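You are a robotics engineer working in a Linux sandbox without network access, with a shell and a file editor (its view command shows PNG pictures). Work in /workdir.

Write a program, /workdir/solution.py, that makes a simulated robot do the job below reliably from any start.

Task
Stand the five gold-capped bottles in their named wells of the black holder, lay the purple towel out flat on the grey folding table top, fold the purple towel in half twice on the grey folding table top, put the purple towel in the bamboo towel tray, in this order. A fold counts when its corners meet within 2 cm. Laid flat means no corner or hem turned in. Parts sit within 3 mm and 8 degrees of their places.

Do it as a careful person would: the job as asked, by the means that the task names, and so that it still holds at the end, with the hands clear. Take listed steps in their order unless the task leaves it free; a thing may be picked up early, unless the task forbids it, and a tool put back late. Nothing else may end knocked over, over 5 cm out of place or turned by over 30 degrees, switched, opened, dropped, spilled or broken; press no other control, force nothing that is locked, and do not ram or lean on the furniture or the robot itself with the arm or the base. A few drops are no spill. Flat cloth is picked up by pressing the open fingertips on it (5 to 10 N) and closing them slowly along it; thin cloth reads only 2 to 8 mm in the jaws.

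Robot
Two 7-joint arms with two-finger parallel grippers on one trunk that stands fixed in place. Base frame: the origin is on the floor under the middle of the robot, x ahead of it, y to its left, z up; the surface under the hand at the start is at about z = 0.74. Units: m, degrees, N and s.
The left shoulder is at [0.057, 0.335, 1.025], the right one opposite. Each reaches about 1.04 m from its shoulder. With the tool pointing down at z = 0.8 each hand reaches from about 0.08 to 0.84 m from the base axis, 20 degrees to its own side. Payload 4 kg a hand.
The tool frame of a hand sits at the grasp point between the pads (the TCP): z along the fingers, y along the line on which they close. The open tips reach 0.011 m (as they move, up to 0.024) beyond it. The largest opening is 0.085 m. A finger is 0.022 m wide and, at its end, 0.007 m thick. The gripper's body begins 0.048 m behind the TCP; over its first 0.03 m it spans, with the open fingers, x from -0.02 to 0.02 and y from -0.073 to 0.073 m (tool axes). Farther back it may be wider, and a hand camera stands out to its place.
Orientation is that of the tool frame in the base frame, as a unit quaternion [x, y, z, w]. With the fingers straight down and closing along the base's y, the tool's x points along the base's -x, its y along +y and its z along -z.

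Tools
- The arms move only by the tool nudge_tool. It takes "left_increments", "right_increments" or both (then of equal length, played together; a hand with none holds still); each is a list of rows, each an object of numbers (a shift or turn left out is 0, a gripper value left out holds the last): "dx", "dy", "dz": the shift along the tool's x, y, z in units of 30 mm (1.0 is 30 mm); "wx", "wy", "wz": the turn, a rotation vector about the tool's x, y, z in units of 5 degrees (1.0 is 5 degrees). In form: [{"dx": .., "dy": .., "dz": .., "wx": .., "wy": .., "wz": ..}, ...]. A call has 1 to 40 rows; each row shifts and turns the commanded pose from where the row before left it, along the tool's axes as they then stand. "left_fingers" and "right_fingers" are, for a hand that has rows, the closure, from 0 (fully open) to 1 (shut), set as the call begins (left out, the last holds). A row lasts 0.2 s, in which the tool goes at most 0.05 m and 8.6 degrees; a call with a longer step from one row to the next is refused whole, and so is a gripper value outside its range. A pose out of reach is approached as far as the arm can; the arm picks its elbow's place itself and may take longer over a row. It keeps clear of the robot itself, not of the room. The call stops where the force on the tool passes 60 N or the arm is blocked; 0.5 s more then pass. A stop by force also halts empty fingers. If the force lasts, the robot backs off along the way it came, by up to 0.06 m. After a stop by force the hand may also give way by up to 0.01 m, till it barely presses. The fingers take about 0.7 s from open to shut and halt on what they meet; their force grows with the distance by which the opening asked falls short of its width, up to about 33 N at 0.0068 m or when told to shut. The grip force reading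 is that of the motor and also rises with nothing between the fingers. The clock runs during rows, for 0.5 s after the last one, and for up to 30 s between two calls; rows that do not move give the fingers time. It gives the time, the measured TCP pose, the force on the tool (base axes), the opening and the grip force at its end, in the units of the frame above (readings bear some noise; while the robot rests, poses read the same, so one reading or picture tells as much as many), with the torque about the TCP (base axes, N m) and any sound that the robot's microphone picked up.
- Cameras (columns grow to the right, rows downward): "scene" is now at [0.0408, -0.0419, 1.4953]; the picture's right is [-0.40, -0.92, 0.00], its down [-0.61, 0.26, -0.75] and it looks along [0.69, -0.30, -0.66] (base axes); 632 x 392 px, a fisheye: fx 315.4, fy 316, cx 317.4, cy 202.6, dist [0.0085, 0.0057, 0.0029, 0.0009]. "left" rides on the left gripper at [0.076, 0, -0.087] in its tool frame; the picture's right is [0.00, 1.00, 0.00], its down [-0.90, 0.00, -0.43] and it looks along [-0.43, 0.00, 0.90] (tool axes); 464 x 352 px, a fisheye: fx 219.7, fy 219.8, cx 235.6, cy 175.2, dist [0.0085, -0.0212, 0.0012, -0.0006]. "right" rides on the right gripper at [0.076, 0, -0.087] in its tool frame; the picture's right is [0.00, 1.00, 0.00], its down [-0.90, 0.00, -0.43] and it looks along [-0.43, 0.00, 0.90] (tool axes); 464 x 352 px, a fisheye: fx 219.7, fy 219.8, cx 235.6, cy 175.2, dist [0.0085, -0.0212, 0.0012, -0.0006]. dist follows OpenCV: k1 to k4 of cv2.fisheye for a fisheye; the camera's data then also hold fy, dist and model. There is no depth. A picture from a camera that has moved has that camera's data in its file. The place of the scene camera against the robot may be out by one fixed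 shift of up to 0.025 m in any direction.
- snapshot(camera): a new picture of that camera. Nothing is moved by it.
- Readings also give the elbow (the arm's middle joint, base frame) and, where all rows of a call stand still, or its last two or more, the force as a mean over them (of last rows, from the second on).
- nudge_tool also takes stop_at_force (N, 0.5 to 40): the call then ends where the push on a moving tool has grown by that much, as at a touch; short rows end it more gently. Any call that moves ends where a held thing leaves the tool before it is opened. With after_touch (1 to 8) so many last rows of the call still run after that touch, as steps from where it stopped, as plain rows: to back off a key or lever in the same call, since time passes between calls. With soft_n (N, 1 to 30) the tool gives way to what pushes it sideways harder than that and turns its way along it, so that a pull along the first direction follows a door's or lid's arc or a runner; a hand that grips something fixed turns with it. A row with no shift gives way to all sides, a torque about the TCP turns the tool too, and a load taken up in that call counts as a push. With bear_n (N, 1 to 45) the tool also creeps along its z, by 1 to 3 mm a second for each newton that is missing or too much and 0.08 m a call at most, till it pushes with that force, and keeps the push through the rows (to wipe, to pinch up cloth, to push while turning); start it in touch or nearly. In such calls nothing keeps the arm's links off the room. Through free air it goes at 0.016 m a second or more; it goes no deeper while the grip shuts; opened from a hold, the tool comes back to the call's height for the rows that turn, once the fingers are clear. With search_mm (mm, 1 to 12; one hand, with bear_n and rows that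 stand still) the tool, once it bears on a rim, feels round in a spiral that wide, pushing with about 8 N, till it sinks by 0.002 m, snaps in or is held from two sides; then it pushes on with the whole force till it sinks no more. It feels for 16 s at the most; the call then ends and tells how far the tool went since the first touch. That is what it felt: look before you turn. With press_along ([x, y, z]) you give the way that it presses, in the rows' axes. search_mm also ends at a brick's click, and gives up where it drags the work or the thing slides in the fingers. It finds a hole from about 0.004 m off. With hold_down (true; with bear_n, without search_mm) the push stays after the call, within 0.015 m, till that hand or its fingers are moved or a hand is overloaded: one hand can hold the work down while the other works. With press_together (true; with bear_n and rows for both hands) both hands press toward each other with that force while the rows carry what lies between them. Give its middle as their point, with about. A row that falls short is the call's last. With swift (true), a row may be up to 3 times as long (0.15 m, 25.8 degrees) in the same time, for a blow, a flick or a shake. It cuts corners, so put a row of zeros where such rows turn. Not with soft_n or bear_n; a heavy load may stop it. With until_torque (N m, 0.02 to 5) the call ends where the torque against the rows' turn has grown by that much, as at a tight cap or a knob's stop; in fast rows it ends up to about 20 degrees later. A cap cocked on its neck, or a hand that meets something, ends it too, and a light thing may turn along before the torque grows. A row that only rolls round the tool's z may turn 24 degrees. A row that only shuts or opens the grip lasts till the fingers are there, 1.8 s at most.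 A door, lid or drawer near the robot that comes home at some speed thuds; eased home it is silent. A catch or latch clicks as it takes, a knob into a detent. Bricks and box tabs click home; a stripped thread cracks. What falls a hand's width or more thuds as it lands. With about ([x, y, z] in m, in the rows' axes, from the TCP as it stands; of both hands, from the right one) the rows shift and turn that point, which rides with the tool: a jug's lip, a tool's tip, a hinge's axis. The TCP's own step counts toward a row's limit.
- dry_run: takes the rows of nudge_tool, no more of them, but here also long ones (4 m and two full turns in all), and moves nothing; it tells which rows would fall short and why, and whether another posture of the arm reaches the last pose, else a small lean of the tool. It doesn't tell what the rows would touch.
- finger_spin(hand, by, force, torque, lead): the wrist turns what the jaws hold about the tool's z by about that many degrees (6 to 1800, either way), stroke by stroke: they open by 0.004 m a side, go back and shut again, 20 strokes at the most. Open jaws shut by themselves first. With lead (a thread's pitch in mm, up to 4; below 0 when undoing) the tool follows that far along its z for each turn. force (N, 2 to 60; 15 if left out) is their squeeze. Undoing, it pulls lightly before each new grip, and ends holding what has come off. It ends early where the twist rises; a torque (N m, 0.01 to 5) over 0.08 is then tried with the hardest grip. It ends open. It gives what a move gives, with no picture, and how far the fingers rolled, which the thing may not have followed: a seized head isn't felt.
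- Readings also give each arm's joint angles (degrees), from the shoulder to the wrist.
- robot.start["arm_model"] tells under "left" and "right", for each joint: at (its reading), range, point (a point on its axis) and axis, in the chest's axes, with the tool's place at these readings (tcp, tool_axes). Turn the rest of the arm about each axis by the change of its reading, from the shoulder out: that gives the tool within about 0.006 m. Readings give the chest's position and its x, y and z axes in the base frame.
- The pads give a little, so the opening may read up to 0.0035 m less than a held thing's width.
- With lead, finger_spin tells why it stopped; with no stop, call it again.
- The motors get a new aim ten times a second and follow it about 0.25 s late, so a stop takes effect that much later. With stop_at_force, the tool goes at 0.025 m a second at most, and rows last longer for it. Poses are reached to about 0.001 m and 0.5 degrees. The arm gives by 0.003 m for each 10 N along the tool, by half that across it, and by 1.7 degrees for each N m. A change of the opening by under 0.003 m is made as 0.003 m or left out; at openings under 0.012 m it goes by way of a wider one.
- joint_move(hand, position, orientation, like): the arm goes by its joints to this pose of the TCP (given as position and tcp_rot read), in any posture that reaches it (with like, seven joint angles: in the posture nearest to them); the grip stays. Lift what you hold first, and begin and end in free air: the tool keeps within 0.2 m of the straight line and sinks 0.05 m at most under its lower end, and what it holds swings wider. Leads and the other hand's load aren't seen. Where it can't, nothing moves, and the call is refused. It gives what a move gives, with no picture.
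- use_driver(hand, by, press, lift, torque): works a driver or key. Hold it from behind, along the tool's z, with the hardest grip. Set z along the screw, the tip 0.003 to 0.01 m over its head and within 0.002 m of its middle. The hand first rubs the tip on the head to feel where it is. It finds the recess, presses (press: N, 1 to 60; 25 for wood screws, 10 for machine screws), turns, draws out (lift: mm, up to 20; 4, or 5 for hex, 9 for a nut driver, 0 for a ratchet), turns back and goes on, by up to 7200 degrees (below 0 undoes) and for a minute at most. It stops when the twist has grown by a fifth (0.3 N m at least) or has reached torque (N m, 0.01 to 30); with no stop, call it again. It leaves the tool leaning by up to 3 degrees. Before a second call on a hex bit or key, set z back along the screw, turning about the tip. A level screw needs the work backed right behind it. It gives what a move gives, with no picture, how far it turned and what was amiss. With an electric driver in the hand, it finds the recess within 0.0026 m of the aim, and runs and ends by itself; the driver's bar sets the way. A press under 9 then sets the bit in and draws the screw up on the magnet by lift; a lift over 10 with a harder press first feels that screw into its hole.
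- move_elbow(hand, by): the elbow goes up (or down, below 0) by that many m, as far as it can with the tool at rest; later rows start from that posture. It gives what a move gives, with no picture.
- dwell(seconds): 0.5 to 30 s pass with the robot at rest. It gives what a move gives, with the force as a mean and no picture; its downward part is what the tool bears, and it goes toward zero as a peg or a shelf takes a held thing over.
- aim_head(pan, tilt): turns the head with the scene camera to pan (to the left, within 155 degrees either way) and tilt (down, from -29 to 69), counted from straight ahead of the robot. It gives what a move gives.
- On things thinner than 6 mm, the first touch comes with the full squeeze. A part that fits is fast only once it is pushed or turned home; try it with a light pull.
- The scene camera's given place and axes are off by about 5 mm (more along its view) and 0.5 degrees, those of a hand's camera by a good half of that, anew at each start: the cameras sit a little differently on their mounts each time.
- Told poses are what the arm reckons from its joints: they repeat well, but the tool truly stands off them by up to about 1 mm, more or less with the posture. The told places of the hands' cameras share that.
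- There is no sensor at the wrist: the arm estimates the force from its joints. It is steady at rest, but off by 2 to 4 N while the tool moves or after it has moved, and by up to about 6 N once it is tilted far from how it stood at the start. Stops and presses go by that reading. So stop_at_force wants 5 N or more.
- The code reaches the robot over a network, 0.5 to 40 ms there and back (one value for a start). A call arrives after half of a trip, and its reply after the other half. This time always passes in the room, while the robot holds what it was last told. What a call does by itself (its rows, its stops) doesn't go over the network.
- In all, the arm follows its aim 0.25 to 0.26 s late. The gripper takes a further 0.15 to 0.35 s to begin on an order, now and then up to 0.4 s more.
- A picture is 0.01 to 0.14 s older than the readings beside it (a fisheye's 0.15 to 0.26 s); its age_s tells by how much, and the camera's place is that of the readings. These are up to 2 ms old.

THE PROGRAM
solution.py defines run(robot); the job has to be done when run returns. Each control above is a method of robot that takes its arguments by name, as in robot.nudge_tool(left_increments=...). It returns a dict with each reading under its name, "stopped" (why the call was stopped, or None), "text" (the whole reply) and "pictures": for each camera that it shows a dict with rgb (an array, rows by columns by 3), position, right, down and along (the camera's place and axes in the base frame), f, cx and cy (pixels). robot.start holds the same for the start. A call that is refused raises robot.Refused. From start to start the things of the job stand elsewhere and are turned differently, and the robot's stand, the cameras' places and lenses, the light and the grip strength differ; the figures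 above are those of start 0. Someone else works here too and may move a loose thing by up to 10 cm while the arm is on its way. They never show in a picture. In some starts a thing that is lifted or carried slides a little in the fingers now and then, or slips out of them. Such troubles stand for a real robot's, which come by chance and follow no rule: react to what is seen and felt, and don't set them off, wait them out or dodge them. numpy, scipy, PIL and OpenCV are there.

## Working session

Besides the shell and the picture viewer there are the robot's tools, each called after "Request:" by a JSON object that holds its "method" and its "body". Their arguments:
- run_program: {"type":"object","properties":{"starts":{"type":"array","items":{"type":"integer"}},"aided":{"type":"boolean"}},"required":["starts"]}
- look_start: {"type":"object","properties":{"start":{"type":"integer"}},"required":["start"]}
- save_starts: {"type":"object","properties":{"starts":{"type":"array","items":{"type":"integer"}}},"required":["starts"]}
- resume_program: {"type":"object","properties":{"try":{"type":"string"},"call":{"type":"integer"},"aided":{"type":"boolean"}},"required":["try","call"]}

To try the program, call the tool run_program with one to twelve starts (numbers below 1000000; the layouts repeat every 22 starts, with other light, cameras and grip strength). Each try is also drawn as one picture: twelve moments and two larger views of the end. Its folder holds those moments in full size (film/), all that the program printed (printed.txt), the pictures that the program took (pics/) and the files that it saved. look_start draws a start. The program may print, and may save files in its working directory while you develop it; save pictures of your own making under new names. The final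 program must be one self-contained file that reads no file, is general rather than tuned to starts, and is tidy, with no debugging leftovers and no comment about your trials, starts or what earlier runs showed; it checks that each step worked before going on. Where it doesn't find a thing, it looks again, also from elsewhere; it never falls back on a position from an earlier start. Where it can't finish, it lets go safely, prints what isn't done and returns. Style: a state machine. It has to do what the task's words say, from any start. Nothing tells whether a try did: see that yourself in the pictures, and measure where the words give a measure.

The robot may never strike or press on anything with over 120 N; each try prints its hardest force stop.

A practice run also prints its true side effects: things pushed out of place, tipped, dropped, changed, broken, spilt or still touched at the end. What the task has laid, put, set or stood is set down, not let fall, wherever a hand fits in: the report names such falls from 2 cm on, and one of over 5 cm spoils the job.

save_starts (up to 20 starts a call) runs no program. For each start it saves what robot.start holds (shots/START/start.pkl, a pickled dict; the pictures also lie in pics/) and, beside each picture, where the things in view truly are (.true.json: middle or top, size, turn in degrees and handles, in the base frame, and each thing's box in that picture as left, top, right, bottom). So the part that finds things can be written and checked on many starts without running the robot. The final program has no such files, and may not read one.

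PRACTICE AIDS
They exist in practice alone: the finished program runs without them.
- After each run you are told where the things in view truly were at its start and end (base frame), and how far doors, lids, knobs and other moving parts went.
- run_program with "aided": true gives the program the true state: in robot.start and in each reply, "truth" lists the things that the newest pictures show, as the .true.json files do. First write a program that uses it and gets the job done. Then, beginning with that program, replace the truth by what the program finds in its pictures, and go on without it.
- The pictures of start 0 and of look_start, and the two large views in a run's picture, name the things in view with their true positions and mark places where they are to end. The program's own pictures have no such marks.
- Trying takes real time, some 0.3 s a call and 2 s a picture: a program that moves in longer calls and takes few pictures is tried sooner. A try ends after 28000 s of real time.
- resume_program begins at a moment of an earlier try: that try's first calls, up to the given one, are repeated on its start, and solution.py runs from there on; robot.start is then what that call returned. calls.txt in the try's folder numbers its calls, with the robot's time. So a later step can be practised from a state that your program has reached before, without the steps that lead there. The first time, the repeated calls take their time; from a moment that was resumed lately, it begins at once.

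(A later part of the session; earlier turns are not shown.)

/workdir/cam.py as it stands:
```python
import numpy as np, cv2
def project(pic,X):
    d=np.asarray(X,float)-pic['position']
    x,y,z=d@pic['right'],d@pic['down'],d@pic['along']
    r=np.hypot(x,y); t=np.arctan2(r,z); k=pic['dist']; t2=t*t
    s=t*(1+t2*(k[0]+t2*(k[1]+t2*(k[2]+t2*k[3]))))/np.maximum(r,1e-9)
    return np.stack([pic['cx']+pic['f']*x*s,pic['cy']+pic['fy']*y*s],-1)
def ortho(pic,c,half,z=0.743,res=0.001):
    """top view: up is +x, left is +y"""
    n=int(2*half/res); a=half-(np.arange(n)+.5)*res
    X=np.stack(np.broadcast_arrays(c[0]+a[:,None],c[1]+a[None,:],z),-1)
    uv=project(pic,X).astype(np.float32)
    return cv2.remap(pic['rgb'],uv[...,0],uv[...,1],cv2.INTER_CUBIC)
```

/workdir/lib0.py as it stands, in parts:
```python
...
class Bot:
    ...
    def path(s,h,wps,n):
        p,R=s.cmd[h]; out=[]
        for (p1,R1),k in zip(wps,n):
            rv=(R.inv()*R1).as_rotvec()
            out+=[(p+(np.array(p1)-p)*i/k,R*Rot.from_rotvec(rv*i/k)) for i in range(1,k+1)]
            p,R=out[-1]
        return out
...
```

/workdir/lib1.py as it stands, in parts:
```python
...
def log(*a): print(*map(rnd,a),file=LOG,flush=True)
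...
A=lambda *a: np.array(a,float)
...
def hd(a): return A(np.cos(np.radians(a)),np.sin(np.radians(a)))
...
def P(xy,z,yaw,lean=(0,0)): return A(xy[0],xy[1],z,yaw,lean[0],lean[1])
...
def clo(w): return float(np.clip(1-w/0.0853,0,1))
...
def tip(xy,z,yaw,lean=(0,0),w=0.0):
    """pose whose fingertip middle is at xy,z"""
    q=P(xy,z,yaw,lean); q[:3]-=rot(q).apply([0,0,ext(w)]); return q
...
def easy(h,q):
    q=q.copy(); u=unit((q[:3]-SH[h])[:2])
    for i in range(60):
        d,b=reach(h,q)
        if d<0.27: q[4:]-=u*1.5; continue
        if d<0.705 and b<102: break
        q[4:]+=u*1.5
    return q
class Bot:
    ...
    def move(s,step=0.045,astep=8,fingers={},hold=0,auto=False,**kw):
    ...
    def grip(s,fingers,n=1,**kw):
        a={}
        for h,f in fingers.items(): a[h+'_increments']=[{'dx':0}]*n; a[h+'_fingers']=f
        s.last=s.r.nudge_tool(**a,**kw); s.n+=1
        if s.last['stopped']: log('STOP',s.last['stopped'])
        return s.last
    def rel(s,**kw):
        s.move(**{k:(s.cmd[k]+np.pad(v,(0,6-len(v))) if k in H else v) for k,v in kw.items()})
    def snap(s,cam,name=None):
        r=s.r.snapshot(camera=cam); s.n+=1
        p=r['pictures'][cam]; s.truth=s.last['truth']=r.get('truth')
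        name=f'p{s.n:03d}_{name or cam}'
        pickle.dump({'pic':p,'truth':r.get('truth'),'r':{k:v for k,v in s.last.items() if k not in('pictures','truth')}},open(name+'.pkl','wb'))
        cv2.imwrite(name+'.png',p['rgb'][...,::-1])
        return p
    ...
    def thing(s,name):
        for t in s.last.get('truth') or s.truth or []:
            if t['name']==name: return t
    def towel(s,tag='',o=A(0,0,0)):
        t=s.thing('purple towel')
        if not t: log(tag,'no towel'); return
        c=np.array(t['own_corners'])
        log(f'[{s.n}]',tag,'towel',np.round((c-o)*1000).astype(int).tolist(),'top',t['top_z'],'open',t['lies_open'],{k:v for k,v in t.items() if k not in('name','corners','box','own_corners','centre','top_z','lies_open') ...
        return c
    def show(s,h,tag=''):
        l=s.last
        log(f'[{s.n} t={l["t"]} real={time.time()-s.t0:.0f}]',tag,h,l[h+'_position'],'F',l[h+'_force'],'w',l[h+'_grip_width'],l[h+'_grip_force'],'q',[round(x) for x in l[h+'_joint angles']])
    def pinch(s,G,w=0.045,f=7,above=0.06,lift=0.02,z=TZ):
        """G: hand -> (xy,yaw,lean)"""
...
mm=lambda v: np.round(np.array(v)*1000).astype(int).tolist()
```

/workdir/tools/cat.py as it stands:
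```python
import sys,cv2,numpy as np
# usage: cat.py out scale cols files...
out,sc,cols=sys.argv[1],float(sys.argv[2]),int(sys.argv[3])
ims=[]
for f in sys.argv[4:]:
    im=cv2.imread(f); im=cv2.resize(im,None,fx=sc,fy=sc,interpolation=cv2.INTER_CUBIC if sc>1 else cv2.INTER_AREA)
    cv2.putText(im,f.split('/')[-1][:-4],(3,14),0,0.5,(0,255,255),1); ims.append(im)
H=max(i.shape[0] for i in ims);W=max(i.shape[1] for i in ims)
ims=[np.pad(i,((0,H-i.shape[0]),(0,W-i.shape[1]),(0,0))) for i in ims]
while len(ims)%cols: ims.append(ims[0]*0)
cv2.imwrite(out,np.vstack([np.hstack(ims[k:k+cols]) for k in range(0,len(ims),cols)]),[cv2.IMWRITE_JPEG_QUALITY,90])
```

Request:
{"method": "resume_program", "body": {"try": "runs/015_start1", "call": 39, "aided": true}}

```text
start 1: the program ran to its end; ended at 104 s after 13 calls; force stops 0; side effects: none; picture: runs/016_start1/film.png
truly, at the start (base frame, m): green cuticle gel bottle middle [0.287, 0.285, 0.777], turned -86.0 degrees; blue primer bottle middle [0.49, 0.338, 0.777], turned -85.0 degrees; pink base coat bottle middle [0.445, 0.285, 0.777], turned -168.0 degrees; red color coat bottle middle [0.286, 0.363, 0.777], turned -22.0 degrees; white top coat bottle middle [0.358, 0.314, 0.777], turned -100.0 degrees; purple towel middle [0.679, -0.047, 0.761], its own corners [[0.786, 0.02, 0.748], [0.692, -0.059, 0.742], [0.728, -0.168, 0.748], [0.552, -0.027, 0.743]], 28% lying open; grey folding table top top [0.52, -0.22, 0.74], turned -90.0 degrees; towel tray top [0.38, 0.12, 0.745], turned -90.0 degrees; black bottle holder middle [0.57, 0.252, 0.751], turned -90.0 degrees; bamboo towel tray middle [0.38, 0.12, 0.751], turned -90.0 degrees
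truly, at the end (base frame, m): green cuticle gel bottle middle [0.287, 0.285, 0.777], turned -86.0 degrees; blue primer bottle middle [0.49, 0.338, 0.777], turned -85.0 degrees; pink base coat bottle middle [0.445, 0.285, 0.777], turned -168.0 degrees; red color coat bottle middle [0.286, 0.363, 0.777], turned -22.0 degrees; white top coat bottle middle [0.358, 0.314, 0.777], turned -100.0 degrees; purple towel middle [0.528, -0.141, 0.752], its own corners [[0.611, -0.067, 0.745], [0.599, -0.07, 0.743], [0.59, -0.088, 0.779], [0.612, -0.066, 0.751]], 28% lying open; grey folding table top top [0.52, -0.22, 0.74], turned -90.0 degrees; towel tray top [0.38, 0.12, 0.745], turned -90.0 degrees; bamboo towel tray middle [0.38, 0.12, 0.751], turned -90.0 degrees; black bottle holder middle [0.57, 0.252, 0.751], turned -90.0 degrees
```

Request:
{"method": "resume_program", "body": {"try": "runs/015_start1", "call": 39, "aided": true}}

```text
start 1: the program ran to its end; ended at 104 s after 13 calls; force stops 0; side effects: none; picture: runs/017_start1/film.png
truly, at the start (base frame, m): green cuticle gel bottle middle [0.287, 0.285, 0.777], turned -86.0 degrees; blue primer bottle middle [0.49, 0.338, 0.777], turned -85.0 degrees; pink base coat bottle middle [0.445, 0.285, 0.777], turned -168.0 degrees; red color coat bottle middle [0.286, 0.363, 0.777], turned -22.0 degrees; white top coat bottle middle [0.358, 0.314, 0.777], turned -100.0 degrees; purple towel middle [0.679, -0.047, 0.761], its own corners [[0.786, 0.02, 0.748], [0.692, -0.059, 0.742], [0.728, -0.168, 0.748], [0.552, -0.027, 0.743]], 28% lying open; grey folding table top top [0.52, -0.22, 0.74], turned -90.0 degrees; towel tray top [0.38, 0.12, 0.745], turned -90.0 degrees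; black bottle holder middle [0.57, 0.252, 0.751], turned -90.0 degrees; bamboo towel tray middle [0.38, 0.12, 0.751], turned -90.0 degrees
truly, at the end (base frame, m): green cuticle gel bottle middle [0.287, 0.285, 0.777], turned -86.0 degrees; blue primer bottle middle [0.49, 0.338, 0.777], turned -85.0 degrees; pink base coat bottle middle [0.445, 0.285, 0.777], turned -168.0 degrees; red color coat bottle middle [0.286, 0.363, 0.777], turned -22.0 degrees; white top coat bottle middle [0.358, 0.314, 0.777], turned -100.0 degrees; purple towel middle [0.527, -0.141, 0.753], its own corners [[0.611, -0.067, 0.746], [0.598, -0.07, 0.743], [0.583, -0.091, 0.785], [0.613, -0.065, 0.751]], 27% lying open; grey folding table top top [0.52, -0.22, 0.74], turned -90.0 degrees; towel tray top [0.38, 0.12, 0.745], turned -90.0 degrees; bamboo towel tray middle [0.38, 0.12, 0.751], turned -90.0 degrees; black bottle holder middle [0.57, 0.252, 0.751], turned -90.0 degrees
```

Request:
{"method": "resume_program", "body": {"try": "runs/015_start1", "call": 39, "aided": true}}

```text
start 1: the program ran to its end; ended at 104 s after 13 calls; force stops 0; side effects: none; picture: runs/018_start1/film.png
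truly, at the start (base frame, m): green cuticle gel bottle middle [0.287, 0.285, 0.777], turned -86.0 degrees; blue primer bottle middle [0.49, 0.338, 0.777], turned -85.0 degrees; pink base coat bottle middle [0.445, 0.285, 0.777], turned -168.0 degrees; red color coat bottle middle [0.286, 0.363, 0.777], turned -22.0 degrees; white top coat bottle middle [0.358, 0.314, 0.777], turned -100.0 degrees; purple towel middle [0.679, -0.047, 0.761], its own corners [[0.786, 0.02, 0.748], [0.692, -0.059, 0.742], [0.728, -0.168, 0.748], [0.552, -0.027, 0.743]], 28% lying open; grey folding table top top [0.52, -0.22, 0.74], turned -90.0 degrees; towel tray top [0.38, 0.12, 0.745], turned -90.0 degrees; black bottle holder middle [0.57, 0.252, 0.751], turned -90.0 degrees; bamboo towel tray middle [0.38, 0.12, 0.751], turned -90.0 degrees
truly, at the end (base frame, m): green cuticle gel bottle middle [0.287, 0.285, 0.777], turned -86.0 degrees; blue primer bottle middle [0.49, 0.338, 0.777], turned -85.0 degrees; pink base coat bottle middle [0.445, 0.285, 0.777], turned -168.0 degrees; red color coat bottle middle [0.286, 0.363, 0.777], turned -22.0 degrees; white top coat bottle middle [0.358, 0.314, 0.777], turned -100.0 degrees; purple towel middle [0.526, -0.144, 0.753], its own corners [[0.61, -0.059, 0.751], [0.597, -0.063, 0.743], [0.589, -0.095, 0.762], [0.607, -0.084, 0.753]], 28% lying open; grey folding table top top [0.52, -0.22, 0.74], turned -90.0 degrees; towel tray top [0.38, 0.12, 0.745], turned -90.0 degrees; bamboo towel tray middle [0.38, 0.12, 0.751], turned -90.0 degrees; black bottle holder middle [0.57, 0.252, 0.751], turned -90.0 degrees
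```

```bash
cd /workdir; F=""; for d in $(ls -d runs/* | tail -3); do echo $d; cat $d/log.txt | cut -c1-250; tail -1 $d/calls.txt; F="$F $(ls $d/p*.png | tail -3)"; done; python3 tools/cat.py v/a.jpg 0.8 3 $F
```

```text
runs/016_start1
0.04 0.015 0 0.03 (0.06, 0.01)
[5] pinch {'right': 0.0053}
[5] held towel [[90, 152, 13], [79, 150, 3], [43, -159, 3], [69, -152, 23]] top 0.772 open 0.5 
[6 t=98.4 real=49]  right [0.5279, -0.1156, 0.7992] F [0.5, 0.1, 1.9] w 0.0053 25.7 q [37, 45, 21, 92, -20, 47, -11]
[7] down towel [[90, 153, 12], [79, 150, 3], [62, 75, 31], [81, 144, 43]] top 0.8 open 0.27 
[8] open towel [[91, 153, 12], [79, 150, 3], [63, 67, 27], [86, 151, 31]] top 0.799 open 0.27 
[10] comb towel [[91, 153, 5], [79, 150, 3], [70, 132, 39], [92, 154, 11]] top 0.784 open 0.28 
[13] quarter towel [[91, 153, 5], [79, 150, 3], [70, 132, 39], [92, 154, 11]] top 0.784 open 0.28 
52 104.1 s snapshot
runs/017_start1
0.04 0.015 25 0.02 (0.06, 0.03)
[5] pinch {'right': 0.0053}
[5] held towel [[89, 154, 13], [78, 151, 3], [44, -133, 3], [68, -152, 21]] top 0.772 open 0.5 
[6 t=98.4 real=47]  right [0.525, -0.1249, 0.798] F [1.5, -0.4, 2.1] w 0.0053 26.2 q [12, 42, 4, 103, -46, 39, 25]
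[7] down towel [[90, 153, 12], [78, 150, 3], [49, 77, 60], [88, 113, 57]] top 0.805 open 0.27 
[8] open towel [[90, 153, 12], [78, 150, 3], [39, 59, 58], [89, 133, 50]] top 0.804 open 0.27 
[10] comb towel [[91, 153, 6], [78, 150, 3], [63, 129, 45], [93, 155, 11]] top 0.785 open 0.27 
[13] quarter towel [[91, 153, 6], [78, 150, 3], [63, 129, 45], [93, 155, 11]] top 0.785 open 0.27 
52 104.4 s snapshot
runs/018_start1
0.032 0.012 0 0.025 (0.05, 0.015)
[5] pinch {'right': 0.0038}
[5] held towel [[88, 161, 13], [77, 157, 3], [48, -159, 3], [72, -143, 18]] top 0.771 open 0.5 
[6 t=98.2 real=47]  right [0.5239, -0.1089, 0.7987] F [0.1, -0.4, 1.4] w 0.0038 26.1 q [38, 45, 21, 92, -20, 48, -12]
[7] down towel [[89, 161, 12], [77, 157, 3], [66, 119, 37], [78, 138, 14]] top 0.797 open 0.28 
[8] open towel [[90, 161, 11], [77, 157, 3], [66, 125, 25], [79, 138, 13]] top 0.792 open 0.28 
[10] comb towel [[90, 161, 11], [77, 157, 3], [69, 125, 22], [87, 136, 13]] top 0.782 open 0.28 
[13] quarter towel [[90, 161, 11], [77, 157, 3], [69, 125, 22], [87, 136, 13]] top 0.782 open 0.28 
52 103.8 s snapshot
```

View /workdir/v/a.jpg

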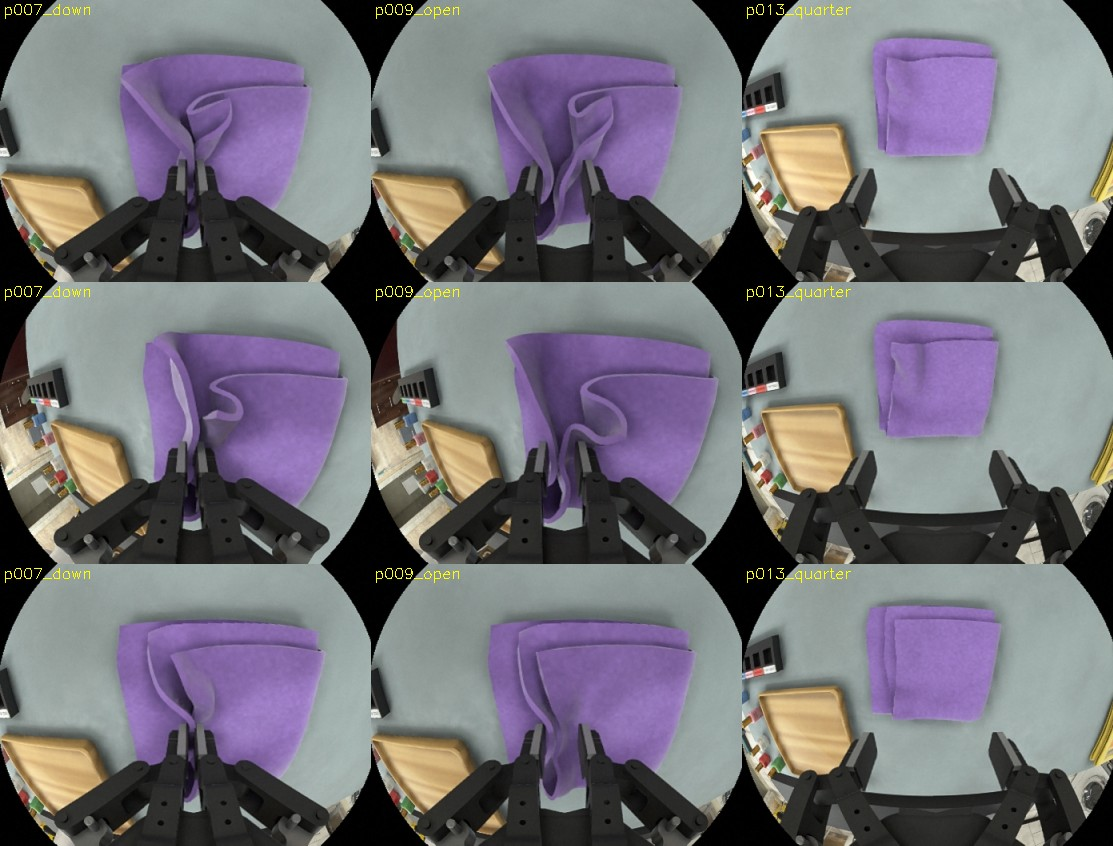

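```bash
cd /workdir && echo 0 > counter.txt
cat > solution.py <<'E'
import sys
sys.path.insert(0,'/workdir')
from lib1 import *
def run(robot):
    n0=int(open('/workdir/counter.txt').read()); open('/workdir/counter.txt','w').write(str(n0+1))
    b=Bot(robot,(90,-180))
    b.snap('scene')
    T=A(*b.thing('grey folding table top')['top']); t=T[:2]; tray=t+A(-0.14,0.34)
    C=lambda: np.array(b.thing('purple towel')['own_corners'])[:,:2]
    def rep(tag):
        c=C(); log(tag,'rel to 1',mm(c-c[1]),'z',mm(np.array(b.thing('purple towel')['own_corners'])[:,2]-TZ),'centre-tray',mm(b.thing('purple towel')['centre'][:2]-tray))
    c=C(); rep('start'); mid=A(*b.thing('purple towel')['centre'][:2]); log(mm(mid-t))
    if n0==0:
        h='left'; d=hd(-135); g=c[1]+d*0.03; yaw=135; w=0.07; L=0.2; half=0.113-0.045
    elif n0==1:
        h='right'; d=hd(90); g=mid-d*0.06; yaw=-180; w=0.07; L=0.14; half=0.055
    else:
        h='left'; d=hd(-90); g=A(mid[0],c[1][1])+d*0.025; yaw=180; w=0.07; L=0.14; half=0.04
    if h=='left': b.move(right=P(t+A(-0.05,-0.3),1.0,-180),left=P(g,0.92,yaw))
    b.pinch({h:(g,yaw,d*8)},w=w,lift=0.01); rep('held'); b.snap(h,'held')
    e=tray-d*half
    q=lambda p,z,lean=(0,0): easy(h,tip(p,TZ+z,yaw,lean))
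    b.move(**{h:[q(g+d*0.05,0.1),q(g+d*0.08,L+0.05),q(e+d*L*0.85,L+0.05)]},step=0.02,hold=3); rep('hang'); b.snap('scene','hang')
    b.move(**{h:[q(e+d*L*0.85,L),q(e+d*L*0.3,L*0.45),q(e,0.025)]},step=0.012,hold=2); rep('down'); b.show(h)
    b.grip({h:clo(0.05)}); rep('open')
    b.rel(**{h:A(*-d*0.01,0.06)},step=0.01); rep('away')
    b.move(**{h:easy(h,P(tray+A(-0.04,0),0.92,SIDE[h]*180))},fingers={h:0})
    b.snap(h,'tray'); rep('end')
E
```

```text
(no output)
```

Request:
{"method": "resume_program", "body": {"try": "runs/018_start1", "call": 52, "aided": true}}

```text
start 1: the program ran to its end; ended at 133 s after 14 calls; force stops 0; side effects: none; picture: runs/019_start1/film.png
truly, at the start (base frame, m): green cuticle gel bottle middle [0.287, 0.285, 0.777], turned -86.0 degrees; blue primer bottle middle [0.49, 0.338, 0.777], turned -85.0 degrees; pink base coat bottle middle [0.445, 0.285, 0.777], turned -168.0 degrees; red color coat bottle middle [0.286, 0.363, 0.777], turned -22.0 degrees; white top coat bottle middle [0.358, 0.314, 0.777], turned -100.0 degrees; purple towel middle [0.679, -0.047, 0.761], its own corners [[0.786, 0.02, 0.748], [0.692, -0.059, 0.742], [0.728, -0.168, 0.748], [0.552, -0.027, 0.743]], 28% lying open; grey folding table top top [0.52, -0.22, 0.74], turned -90.0 degrees; towel tray top [0.38, 0.12, 0.745], turned -90.0 degrees; black bottle holder middle [0.57, 0.252, 0.751], turned -90.0 degrees; bamboo towel tray middle [0.38, 0.12, 0.751], turned -90.0 degrees
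truly, at the end (base frame, m): green cuticle gel bottle middle [0.287, 0.285, 0.777], turned -86.0 degrees; blue primer bottle middle [0.49, 0.338, 0.777], turned -85.0 degrees; pink base coat bottle middle [0.445, 0.285, 0.777], turned -168.0 degrees; red color coat bottle middle [0.286, 0.363, 0.777], turned -22.0 degrees; white top coat bottle middle [0.358, 0.314, 0.777], turned -100.0 degrees; purple towel middle [0.398, 0.125, 0.757], its own corners [[0.475, 0.216, 0.75], [0.464, 0.201, 0.748], [0.46, 0.176, 0.766], [0.476, 0.191, 0.756]], 29% lying open; grey folding table top top [0.52, -0.22, 0.74], turned -90.0 degrees; towel tray top [0.38, 0.12, 0.745], turned -90.0 degrees; bamboo towel tray middle [0.38, 0.12, 0.751], turned -90.0 degrees; folded yellow t-shirt middle [0.38, -0.695, 0.771], turned -89.0 degrees; folded yellow t-shirt middle [0.39, -0.691, 0.75], turned -91.0 degrees; black bottle holder middle [0.57, 0.252, 0.751], turned -90.0 degrees; small yellow t-shirt middle [0.642, -0.662, 0.77], its own corners (two of the hem, then the upper outer ends) [[0.607, -0.678, 0.748], [0.634, -0.68, 0.741], [0.699, -0.748, 0.741], [0.613, -0.562, 0.741]], the middle of its top edge [0.684, -0.637, 0.741], 21% lying open
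```

Request:
{"method": "resume_program", "body": {"try": "runs/018_start1", "call": 52, "aided": true}}

```text
start 1: the program ran to its end; ended at 122 s after 13 calls; force stops 0; side effects: none; picture: runs/020_start1/film.png
truly, at the start (base frame, m): green cuticle gel bottle middle [0.287, 0.285, 0.777], turned -86.0 degrees; blue primer bottle middle [0.49, 0.338, 0.777], turned -85.0 degrees; pink base coat bottle middle [0.445, 0.285, 0.777], turned -168.0 degrees; red color coat bottle middle [0.286, 0.363, 0.777], turned -22.0 degrees; white top coat bottle middle [0.358, 0.314, 0.777], turned -100.0 degrees; purple towel middle [0.679, -0.047, 0.761], its own corners [[0.786, 0.02, 0.748], [0.692, -0.059, 0.742], [0.728, -0.168, 0.748], [0.552, -0.027, 0.743]], 28% lying open; grey folding table top top [0.52, -0.22, 0.74], turned -90.0 degrees; towel tray top [0.38, 0.12, 0.745], turned -90.0 degrees; black bottle holder middle [0.57, 0.252, 0.751], turned -90.0 degrees; bamboo towel tray middle [0.38, 0.12, 0.751], turned -90.0 degrees
truly, at the end (base frame, m): green cuticle gel bottle middle [0.287, 0.285, 0.777], turned -86.0 degrees; blue primer bottle middle [0.49, 0.338, 0.777], turned -85.0 degrees; pink base coat bottle middle [0.445, 0.285, 0.777], turned -168.0 degrees; red color coat bottle middle [0.286, 0.363, 0.777], turned -22.0 degrees; white top coat bottle middle [0.358, 0.314, 0.777], turned -100.0 degrees; purple towel middle [0.437, 0.067, 0.775], its own corners [[0.504, 0.08, 0.765], [0.498, 0.04, 0.767], [0.514, 0.109, 0.775], [0.521, 0.091, 0.762]], 18% lying open; grey folding table top top [0.52, -0.22, 0.74], turned -90.0 degrees; towel tray top [0.38, 0.12, 0.745], turned -90.0 degrees; bamboo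 towel tray middle [0.38, 0.12, 0.751], turned -90.0 degrees; black bottle holder middle [0.57, 0.252, 0.751], turned -90.0 degrees
```

Request:
{"method": "resume_program", "body": {"try": "runs/018_start1", "call": 52, "aided": true}}

```text
start 1: the program ran to its end; ended at 131 s after 14 calls; force stops 0; side effects: none; picture: runs/021_start1/film.png
truly, at the start (base frame, m): green cuticle gel bottle middle [0.287, 0.285, 0.777], turned -86.0 degrees; blue primer bottle middle [0.49, 0.338, 0.777], turned -85.0 degrees; pink base coat bottle middle [0.445, 0.285, 0.777], turned -168.0 degrees; red color coat bottle middle [0.286, 0.363, 0.777], turned -22.0 degrees; white top coat bottle middle [0.358, 0.314, 0.777], turned -100.0 degrees; purple towel middle [0.679, -0.047, 0.761], its own corners [[0.786, 0.02, 0.748], [0.692, -0.059, 0.742], [0.728, -0.168, 0.748], [0.552, -0.027, 0.743]], 28% lying open; grey folding table top top [0.52, -0.22, 0.74], turned -90.0 degrees; towel tray top [0.38, 0.12, 0.745], turned -90.0 degrees; black bottle holder middle [0.57, 0.252, 0.751], turned -90.0 degrees; bamboo towel tray middle [0.38, 0.12, 0.751], turned -90.0 degrees
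truly, at the end (base frame, m): green cuticle gel bottle middle [0.287, 0.285, 0.777], turned -86.0 degrees; blue primer bottle middle [0.49, 0.338, 0.777], turned -85.0 degrees; pink base coat bottle middle [0.445, 0.285, 0.777], turned -168.0 degrees; red color coat bottle middle [0.286, 0.363, 0.777], turned -22.0 degrees; white top coat bottle middle [0.358, 0.314, 0.777], turned -100.0 degrees; purple towel middle [0.383, 0.13, 0.757], its own corners [[0.467, 0.216, 0.753], [0.454, 0.203, 0.748], [0.445, 0.181, 0.766], [0.466, 0.191, 0.756]], 28% lying open; grey folding table top top [0.52, -0.22, 0.74], turned -90.0 degrees; towel tray top [0.38, 0.12, 0.745], turned -90.0 degrees; bamboo towel tray middle [0.38, 0.12, 0.751], turned -90.0 degrees; folded yellow t-shirt middle [0.38, -0.695, 0.771], turned -89.0 degrees; folded yellow t-shirt middle [0.39, -0.691, 0.75], turned -91.0 degrees; black bottle holder middle [0.57, 0.252, 0.751], turned -90.0 degrees; small yellow t-shirt middle [0.642, -0.662, 0.77], its own corners (two of the hem, then the upper outer ends) [[0.607, -0.678, 0.748], [0.634, -0.68, 0.741], [0.699, -0.748, 0.741], [0.613, -0.562, 0.741]], the middle of its top edge [0.684, -0.637, 0.741], 21% lying open
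```

```bash
cd /workdir; F=""; for d in $(ls -d runs/* | tail -3); do echo $d; cat $d/log.txt | cut -c1-250; F="$F $(ls $d/p*.png | tail -3)"; done; python3 tools/cat.py v/a.jpg 0.8 3 $F
```

```text
runs/019_start1
start rel to 1 [[13, 4], [0, 0], [-8, -32], [10, -21]] z [11, 3, 22, 13] centre-tray [146, -264]
[6, 76]
[6] pinch {'left': 0.0133}
held rel to 1 [[7, -1], [0, 0], [3, -8], [18, -8]] z [4, 5, 45, 29] centre-tray [163, -248]
hang rel to 1 [[7, 0], [0, 0], [-2, -11], [14, -10]] z [241, 241, 281, 267] centre-tray [-70, -82]
down rel to 1 [[7, 0], [0, 0], [-2, -11], [14, -11]] z [15, 11, 56, 42] centre-tray [17, 4]
[10 t=127.7 real=96]  left [0.4271, 0.1677, 0.7881] F [-0.3, 0.2, 0.0] w 0.0129 24.0 q [8, 38, -23, 114, 26, 33, -3]
open rel to 1 [[9, -5], [0, 0], [-5, -28], [12, -15]] z [14, 8, 54, 44] centre-tray [17, 4]
away rel to 1 [[11, 15], [0, 0], [-4, -25], [12, -10]] z [10, 8, 26, 16] centre-tray [18, 5]
end rel to 1 [[11, 15], [0, 0], [-4, -25], [12, -10]] z [10, 8, 26, 16] centre-tray [18, 5]
runs/020_start1
start rel to 1 [[13, 4], [0, 0], [-8, -32], [10, -21]] z [11, 3, 22, 13] centre-tray [146, -264]
[6, 76]
[5] pinch {'right': 0.015}
held rel to 1 [[12, 4], [0, 0], [-7, -31], [10, -21]] z [10, 3, 22, 13] centre-tray [146, -287]
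STOP None ['right hand out of reach, approached as far as the arm can: row 22 (row 22: the arm would meet the other arm; short by 0.017 m and 0.0 degrees)']
hang rel to 1 [[12, 31], [0, 0], [6, 43], [21, 31]] z [60, 52, 115, 95] centre-tray [59, -53]
STOP None ['right hand out of reach, approached as far as the arm can: row 1 (row 1: the arm would meet the other arm; short by 0.011 m and 0.0 degrees)']
down rel to 1 [[11, 32], [0, 0], [6, 42], [20, 31]] z [61, 52, 116, 95] centre-tray [59, -51]
[9 t=116.1 real=73]  right [0.4404, 0.063, 0.9526] F [4.6, -11.1, 1.2] w 0.0147 21.0 q [57, 36, 23, 74, -16, 71, -34]
open rel to 1 [[6, 40], [0, 0], [16, 69], [23, 51]] z [25, 27, 35, 22] centre-tray [57, -53]
away rel to 1 [[6, 40], [0, 0], [16, 69], [23, 51]] z [25, 27, 35, 22] centre-tray [57, -53]
STOP None ['right hand out of reach, approached as far as the arm can: row 2 (row 2: the arm would meet the other arm; short by 0.018 m and 0.0 degrees)']
end rel to 1 [[6, 40], [0, 0], [16, 69], [23, 51]] z [25, 27, 35, 22] centre-tray [57, -53]
runs/021_start1
start rel to 1 [[13, 4], [0, 0], [-8, -32], [10, -21]] z [11, 3, 22, 13] centre-tray [146, -264]
[6, 76]
[6] pinch {'left': 0.0136}
held rel to 1 [[18, 14], [0, 0], [12, -39], [27, -8]] z [5, 3, 46, 28] centre-tray [144, -245]
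hang rel to 1 [[15, 11], [0, 0], [0, -57], [24, -27]] z [187, 185, 214, 209] centre-tray [3, -81]
down rel to 1 [[14, 13], [0, 0], [4, -46], [22, -10]] z [22, 20, 58, 42] centre-tray [3, 5]
[10 t=126.3 real=102]  left [0.3807, 0.1606, 0.7894] F [1.2, -1.0, 1.0] w 0.0133 23.0 q [18, 33, -14, 121, 16, 27, -43]
open rel to 1 [[12, 10], [0, 0], [4, -29], [18, -12]] z [8, 9, 43, 21] centre-tray [3, 7]
away rel to 1 [[13, 13], [0, 0], [-9, -22], [12, -12]] z [13, 8, 26, 16] centre-tray [3, 10]
end rel to 1 [[13, 13], [0, 0], [-9, -22], [12, -12]] z [13, 8, 26, 16] centre-tray [3, 10]
```

View /workdir/v/a.jpg

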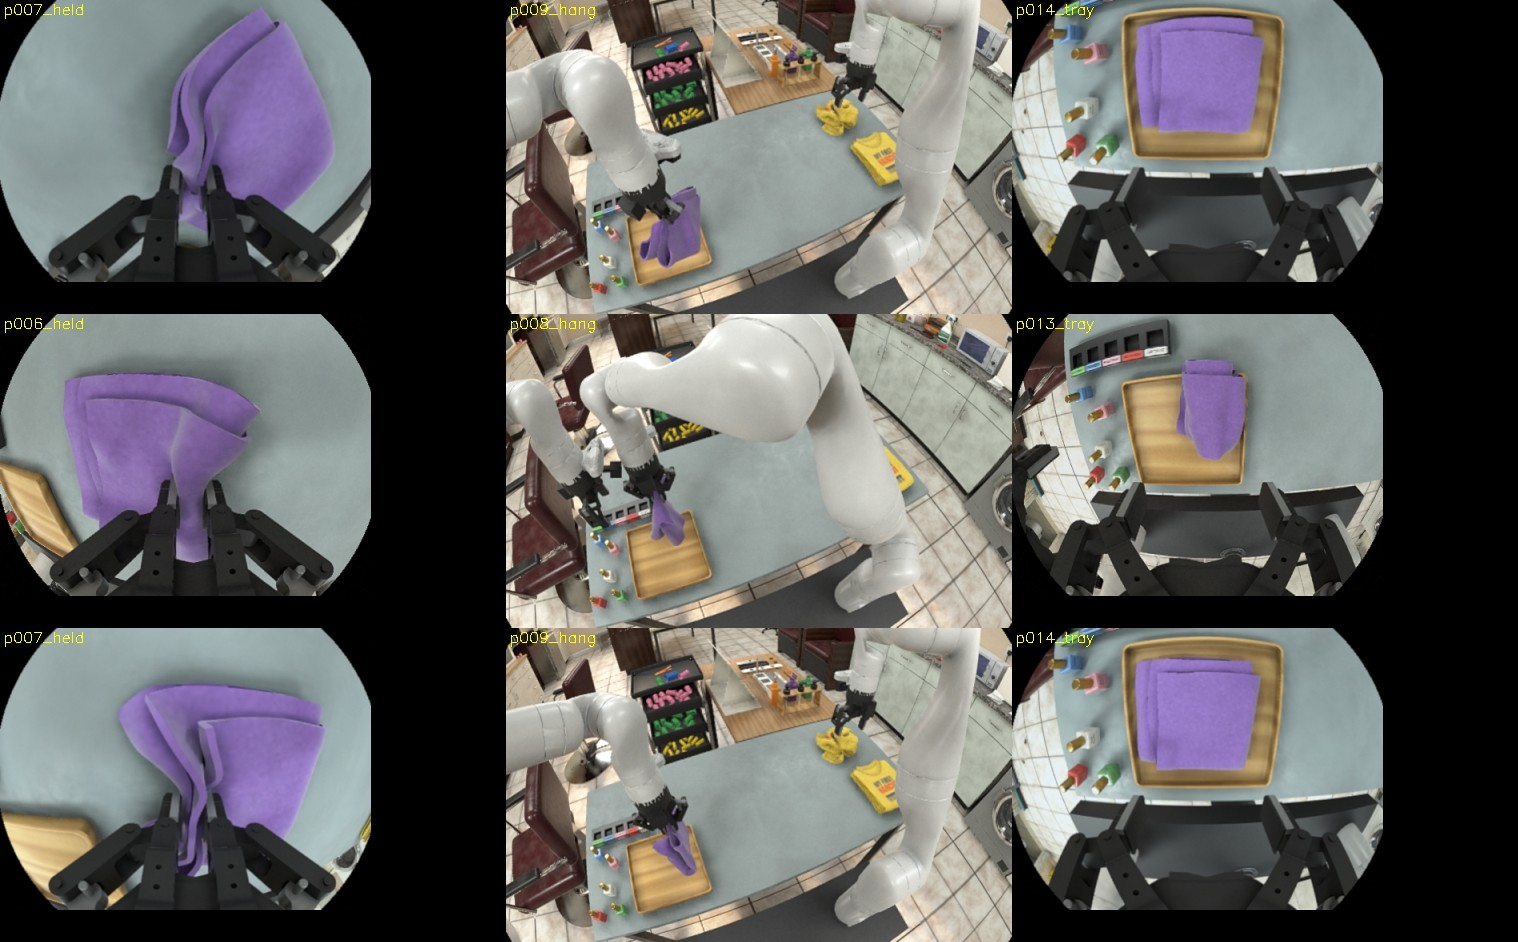

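```bash
cd /workdir
cat > solution.py <<'E'
import sys
sys.path.insert(0,'/workdir')
from lib1 import *
def run(robot):
    b=Bot(robot); h='left'
    T=A(*b.thing('grey folding table top')['top']); t=T[:2]; hold=t+A(0.05,0.472)
    B={x['name'].split()[0]:x for x in b.truth if x['name'].endswith('bottle')}
    for yaw in (0,90,180,270):
        b.move(left=easy(h,P(hold-hd(180+yaw)*0.05,0.86,yaw)),hold=2); b.snap(h,f'hold{yaw}')
    k=B['green']; c=A(*k['centre'][:2]); y0=k['yaw']%90
    for yaw in (y0+180,y0+90,y0):
        b.move(left=P(c,0.845,yaw),hold=2); b.snap(h,f'bot{int(yaw)}')
    log(k)
    b.move(left=P(c,0.792,y0),fingers={h:clo(0.046)},step=0.02,hold=2); b.snap(h,'low')
    b.grip({h:clo(0.02)}); b.show(h,'grip'); log(b.thing(k['name']))
    b.rel(left=Z*0.09); b.snap(h,'held')
    w=hold+A(0.004,0.092)
    b.move(left=P(w,0.83,0),hold=2); b.snap(h,'over'); log(b.thing(k['name']))
    b.move(left=P(w,0.785,0),step=0.004,stop_at_force=6); b.show(h,'in'); b.snap(h,'in'); log(b.thing(k['name']))
E
```

```text
(no output)
```

Request:
{"method": "run_program", "body": {"starts": [0], "aided": true}}

```text
start 0: the program ran to its end; ended at 30 s after 23 calls; force stops 0; side effects: cuticle gel vial is still touched; picture: runs/022_start0/film.png
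truly, at the start (base frame, m): green cuticle gel bottle middle [0.389, 0.255, 0.777], turned 135.0 degrees; blue primer bottle middle [0.462, 0.245, 0.777], turned -123.0 degrees; pink base coat bottle middle [0.586, 0.257, 0.777], turned -14.0 degrees; red color coat bottle middle [0.543, 0.318, 0.777], turned -161.0 degrees; white top coat bottle middle [0.536, 0.249, 0.777], turned 65.0 degrees; purple towel middle [0.775, -0.05, 0.759], its own corners [[0.893, 0.004, 0.744], [0.793, -0.062, 0.743], [0.802, -0.173, 0.743], [0.641, -0.014, 0.743]], 31% lying open; grey folding table top top [0.62, -0.27, 0.74], turned -90.0 degrees; towel tray top [0.48, 0.07, 0.745], turned -90.0 degrees; black bottle holder middle [0.67, 0.202, 0.751], turned -90.0 degrees; bamboo towel tray middle [0.48, 0.07, 0.751], turned -90.0 degrees
truly, at the end (base frame, m): green cuticle gel bottle middle [0.674, 0.293, 0.799], turned 90.0 degrees; blue primer bottle middle [0.462, 0.245, 0.777], turned -123.0 degrees; pink base coat bottle middle [0.586, 0.257, 0.777], turned -14.0 degrees; red color coat bottle middle [0.543, 0.318, 0.777], turned -161.0 degrees; white top coat bottle middle [0.536, 0.249, 0.777], turned 65.0 degrees; purple towel middle [0.775, -0.05, 0.759], its own corners [[0.893, 0.004, 0.744], [0.793, -0.062, 0.743], [0.802, -0.173, 0.743], [0.641, -0.014, 0.743]], 31% lying open; grey folding table top top [0.62, -0.27, 0.74], turned -90.0 degrees; towel tray top [0.48, 0.07, 0.745], turned -90.0 degrees; black bottle holder middle [0.67, 0.202, 0.751], turned -90.0 degrees; bamboo towel tray middle [0.48, 0.07, 0.751], turned -90.0 degrees
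```

```bash
cd /workdir; d=$(ls -d runs/* | tail -1); echo $d; cat $d/log.txt | cut -c1-250; python3 - $d <<'E'
import sys,glob,cv2,numpy as np,pickle
from cam import *
d=sys.argv[1]
a=[ortho(pickle.load(open(f,'rb'))['pic'],(0.67,0.202),0.125,0.762,0.0003)[270:560,:,::-1] for f in sorted(glob.glob(d+'/*hold*.pkl'))]
a=np.vstack([np.hstack(a[:2]),np.hstack(a[2:])])
b=[cv2.resize(cv2.imread(f)[100:320,150:320],None,fx=1.4,fy=1.4,interpolation=cv2.INTER_CUBIC) for f in sorted(glob.glob(d+'/p*.png'))[4:]]
b=np.hstack(b); W=max(a.shape[1],b.shape[1])
cv2.imwrite('v/a.jpg',np.vstack([np.pad(x,((0,0),(0,W-x.shape[1]),(0,0))) for x in (a,b)]))
E
```

```text
runs/022_start0
{'name': 'green cuticle gel bottle', 'centre': [0.389, 0.255, 0.777], 'size': [0.028, 0.028, 0.074], 'yaw': 135.0, 'tilt': 0, 'foot_top_z': [0.74, 0.814]}
[17 t=24.8 real=39] grip left [0.3885, 0.2552, 0.7926] F [0.3, -0.3, 1.8] w 0.0279 32.5 q [-25, 44, -55, 125, 58, 42, 65]
{'name': 'green cuticle gel bottle', 'centre': [0.389, 0.255, 0.777], 'size': [0.028, 0.028, 0.074], 'yaw': 135.0, 'tilt': 0, 'foot_top_z': [0.74, 0.814]}
{'name': 'green cuticle gel bottle', 'centre': [0.674, 0.294, 0.815], 'size': [0.028, 0.028, 0.074], 'yaw': 90.0, 'tilt': 0, 'foot_top_z': [0.778, 0.852]}
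[22 t=30.2 real=49] in left [0.6738, 0.2936, 0.8146] F [0.0, -0.4, -0.2] w 0.0279 32.3 q [-21, 70, -68, 64, 62, 80, 144]
{'name': 'green cuticle gel bottle', 'centre': [0.674, 0.293, 0.799], 'size': [0.028, 0.028, 0.074], 'yaw': 90.0, 'tilt': 0, 'foot_top_z': [0.762, 0.836]}
```

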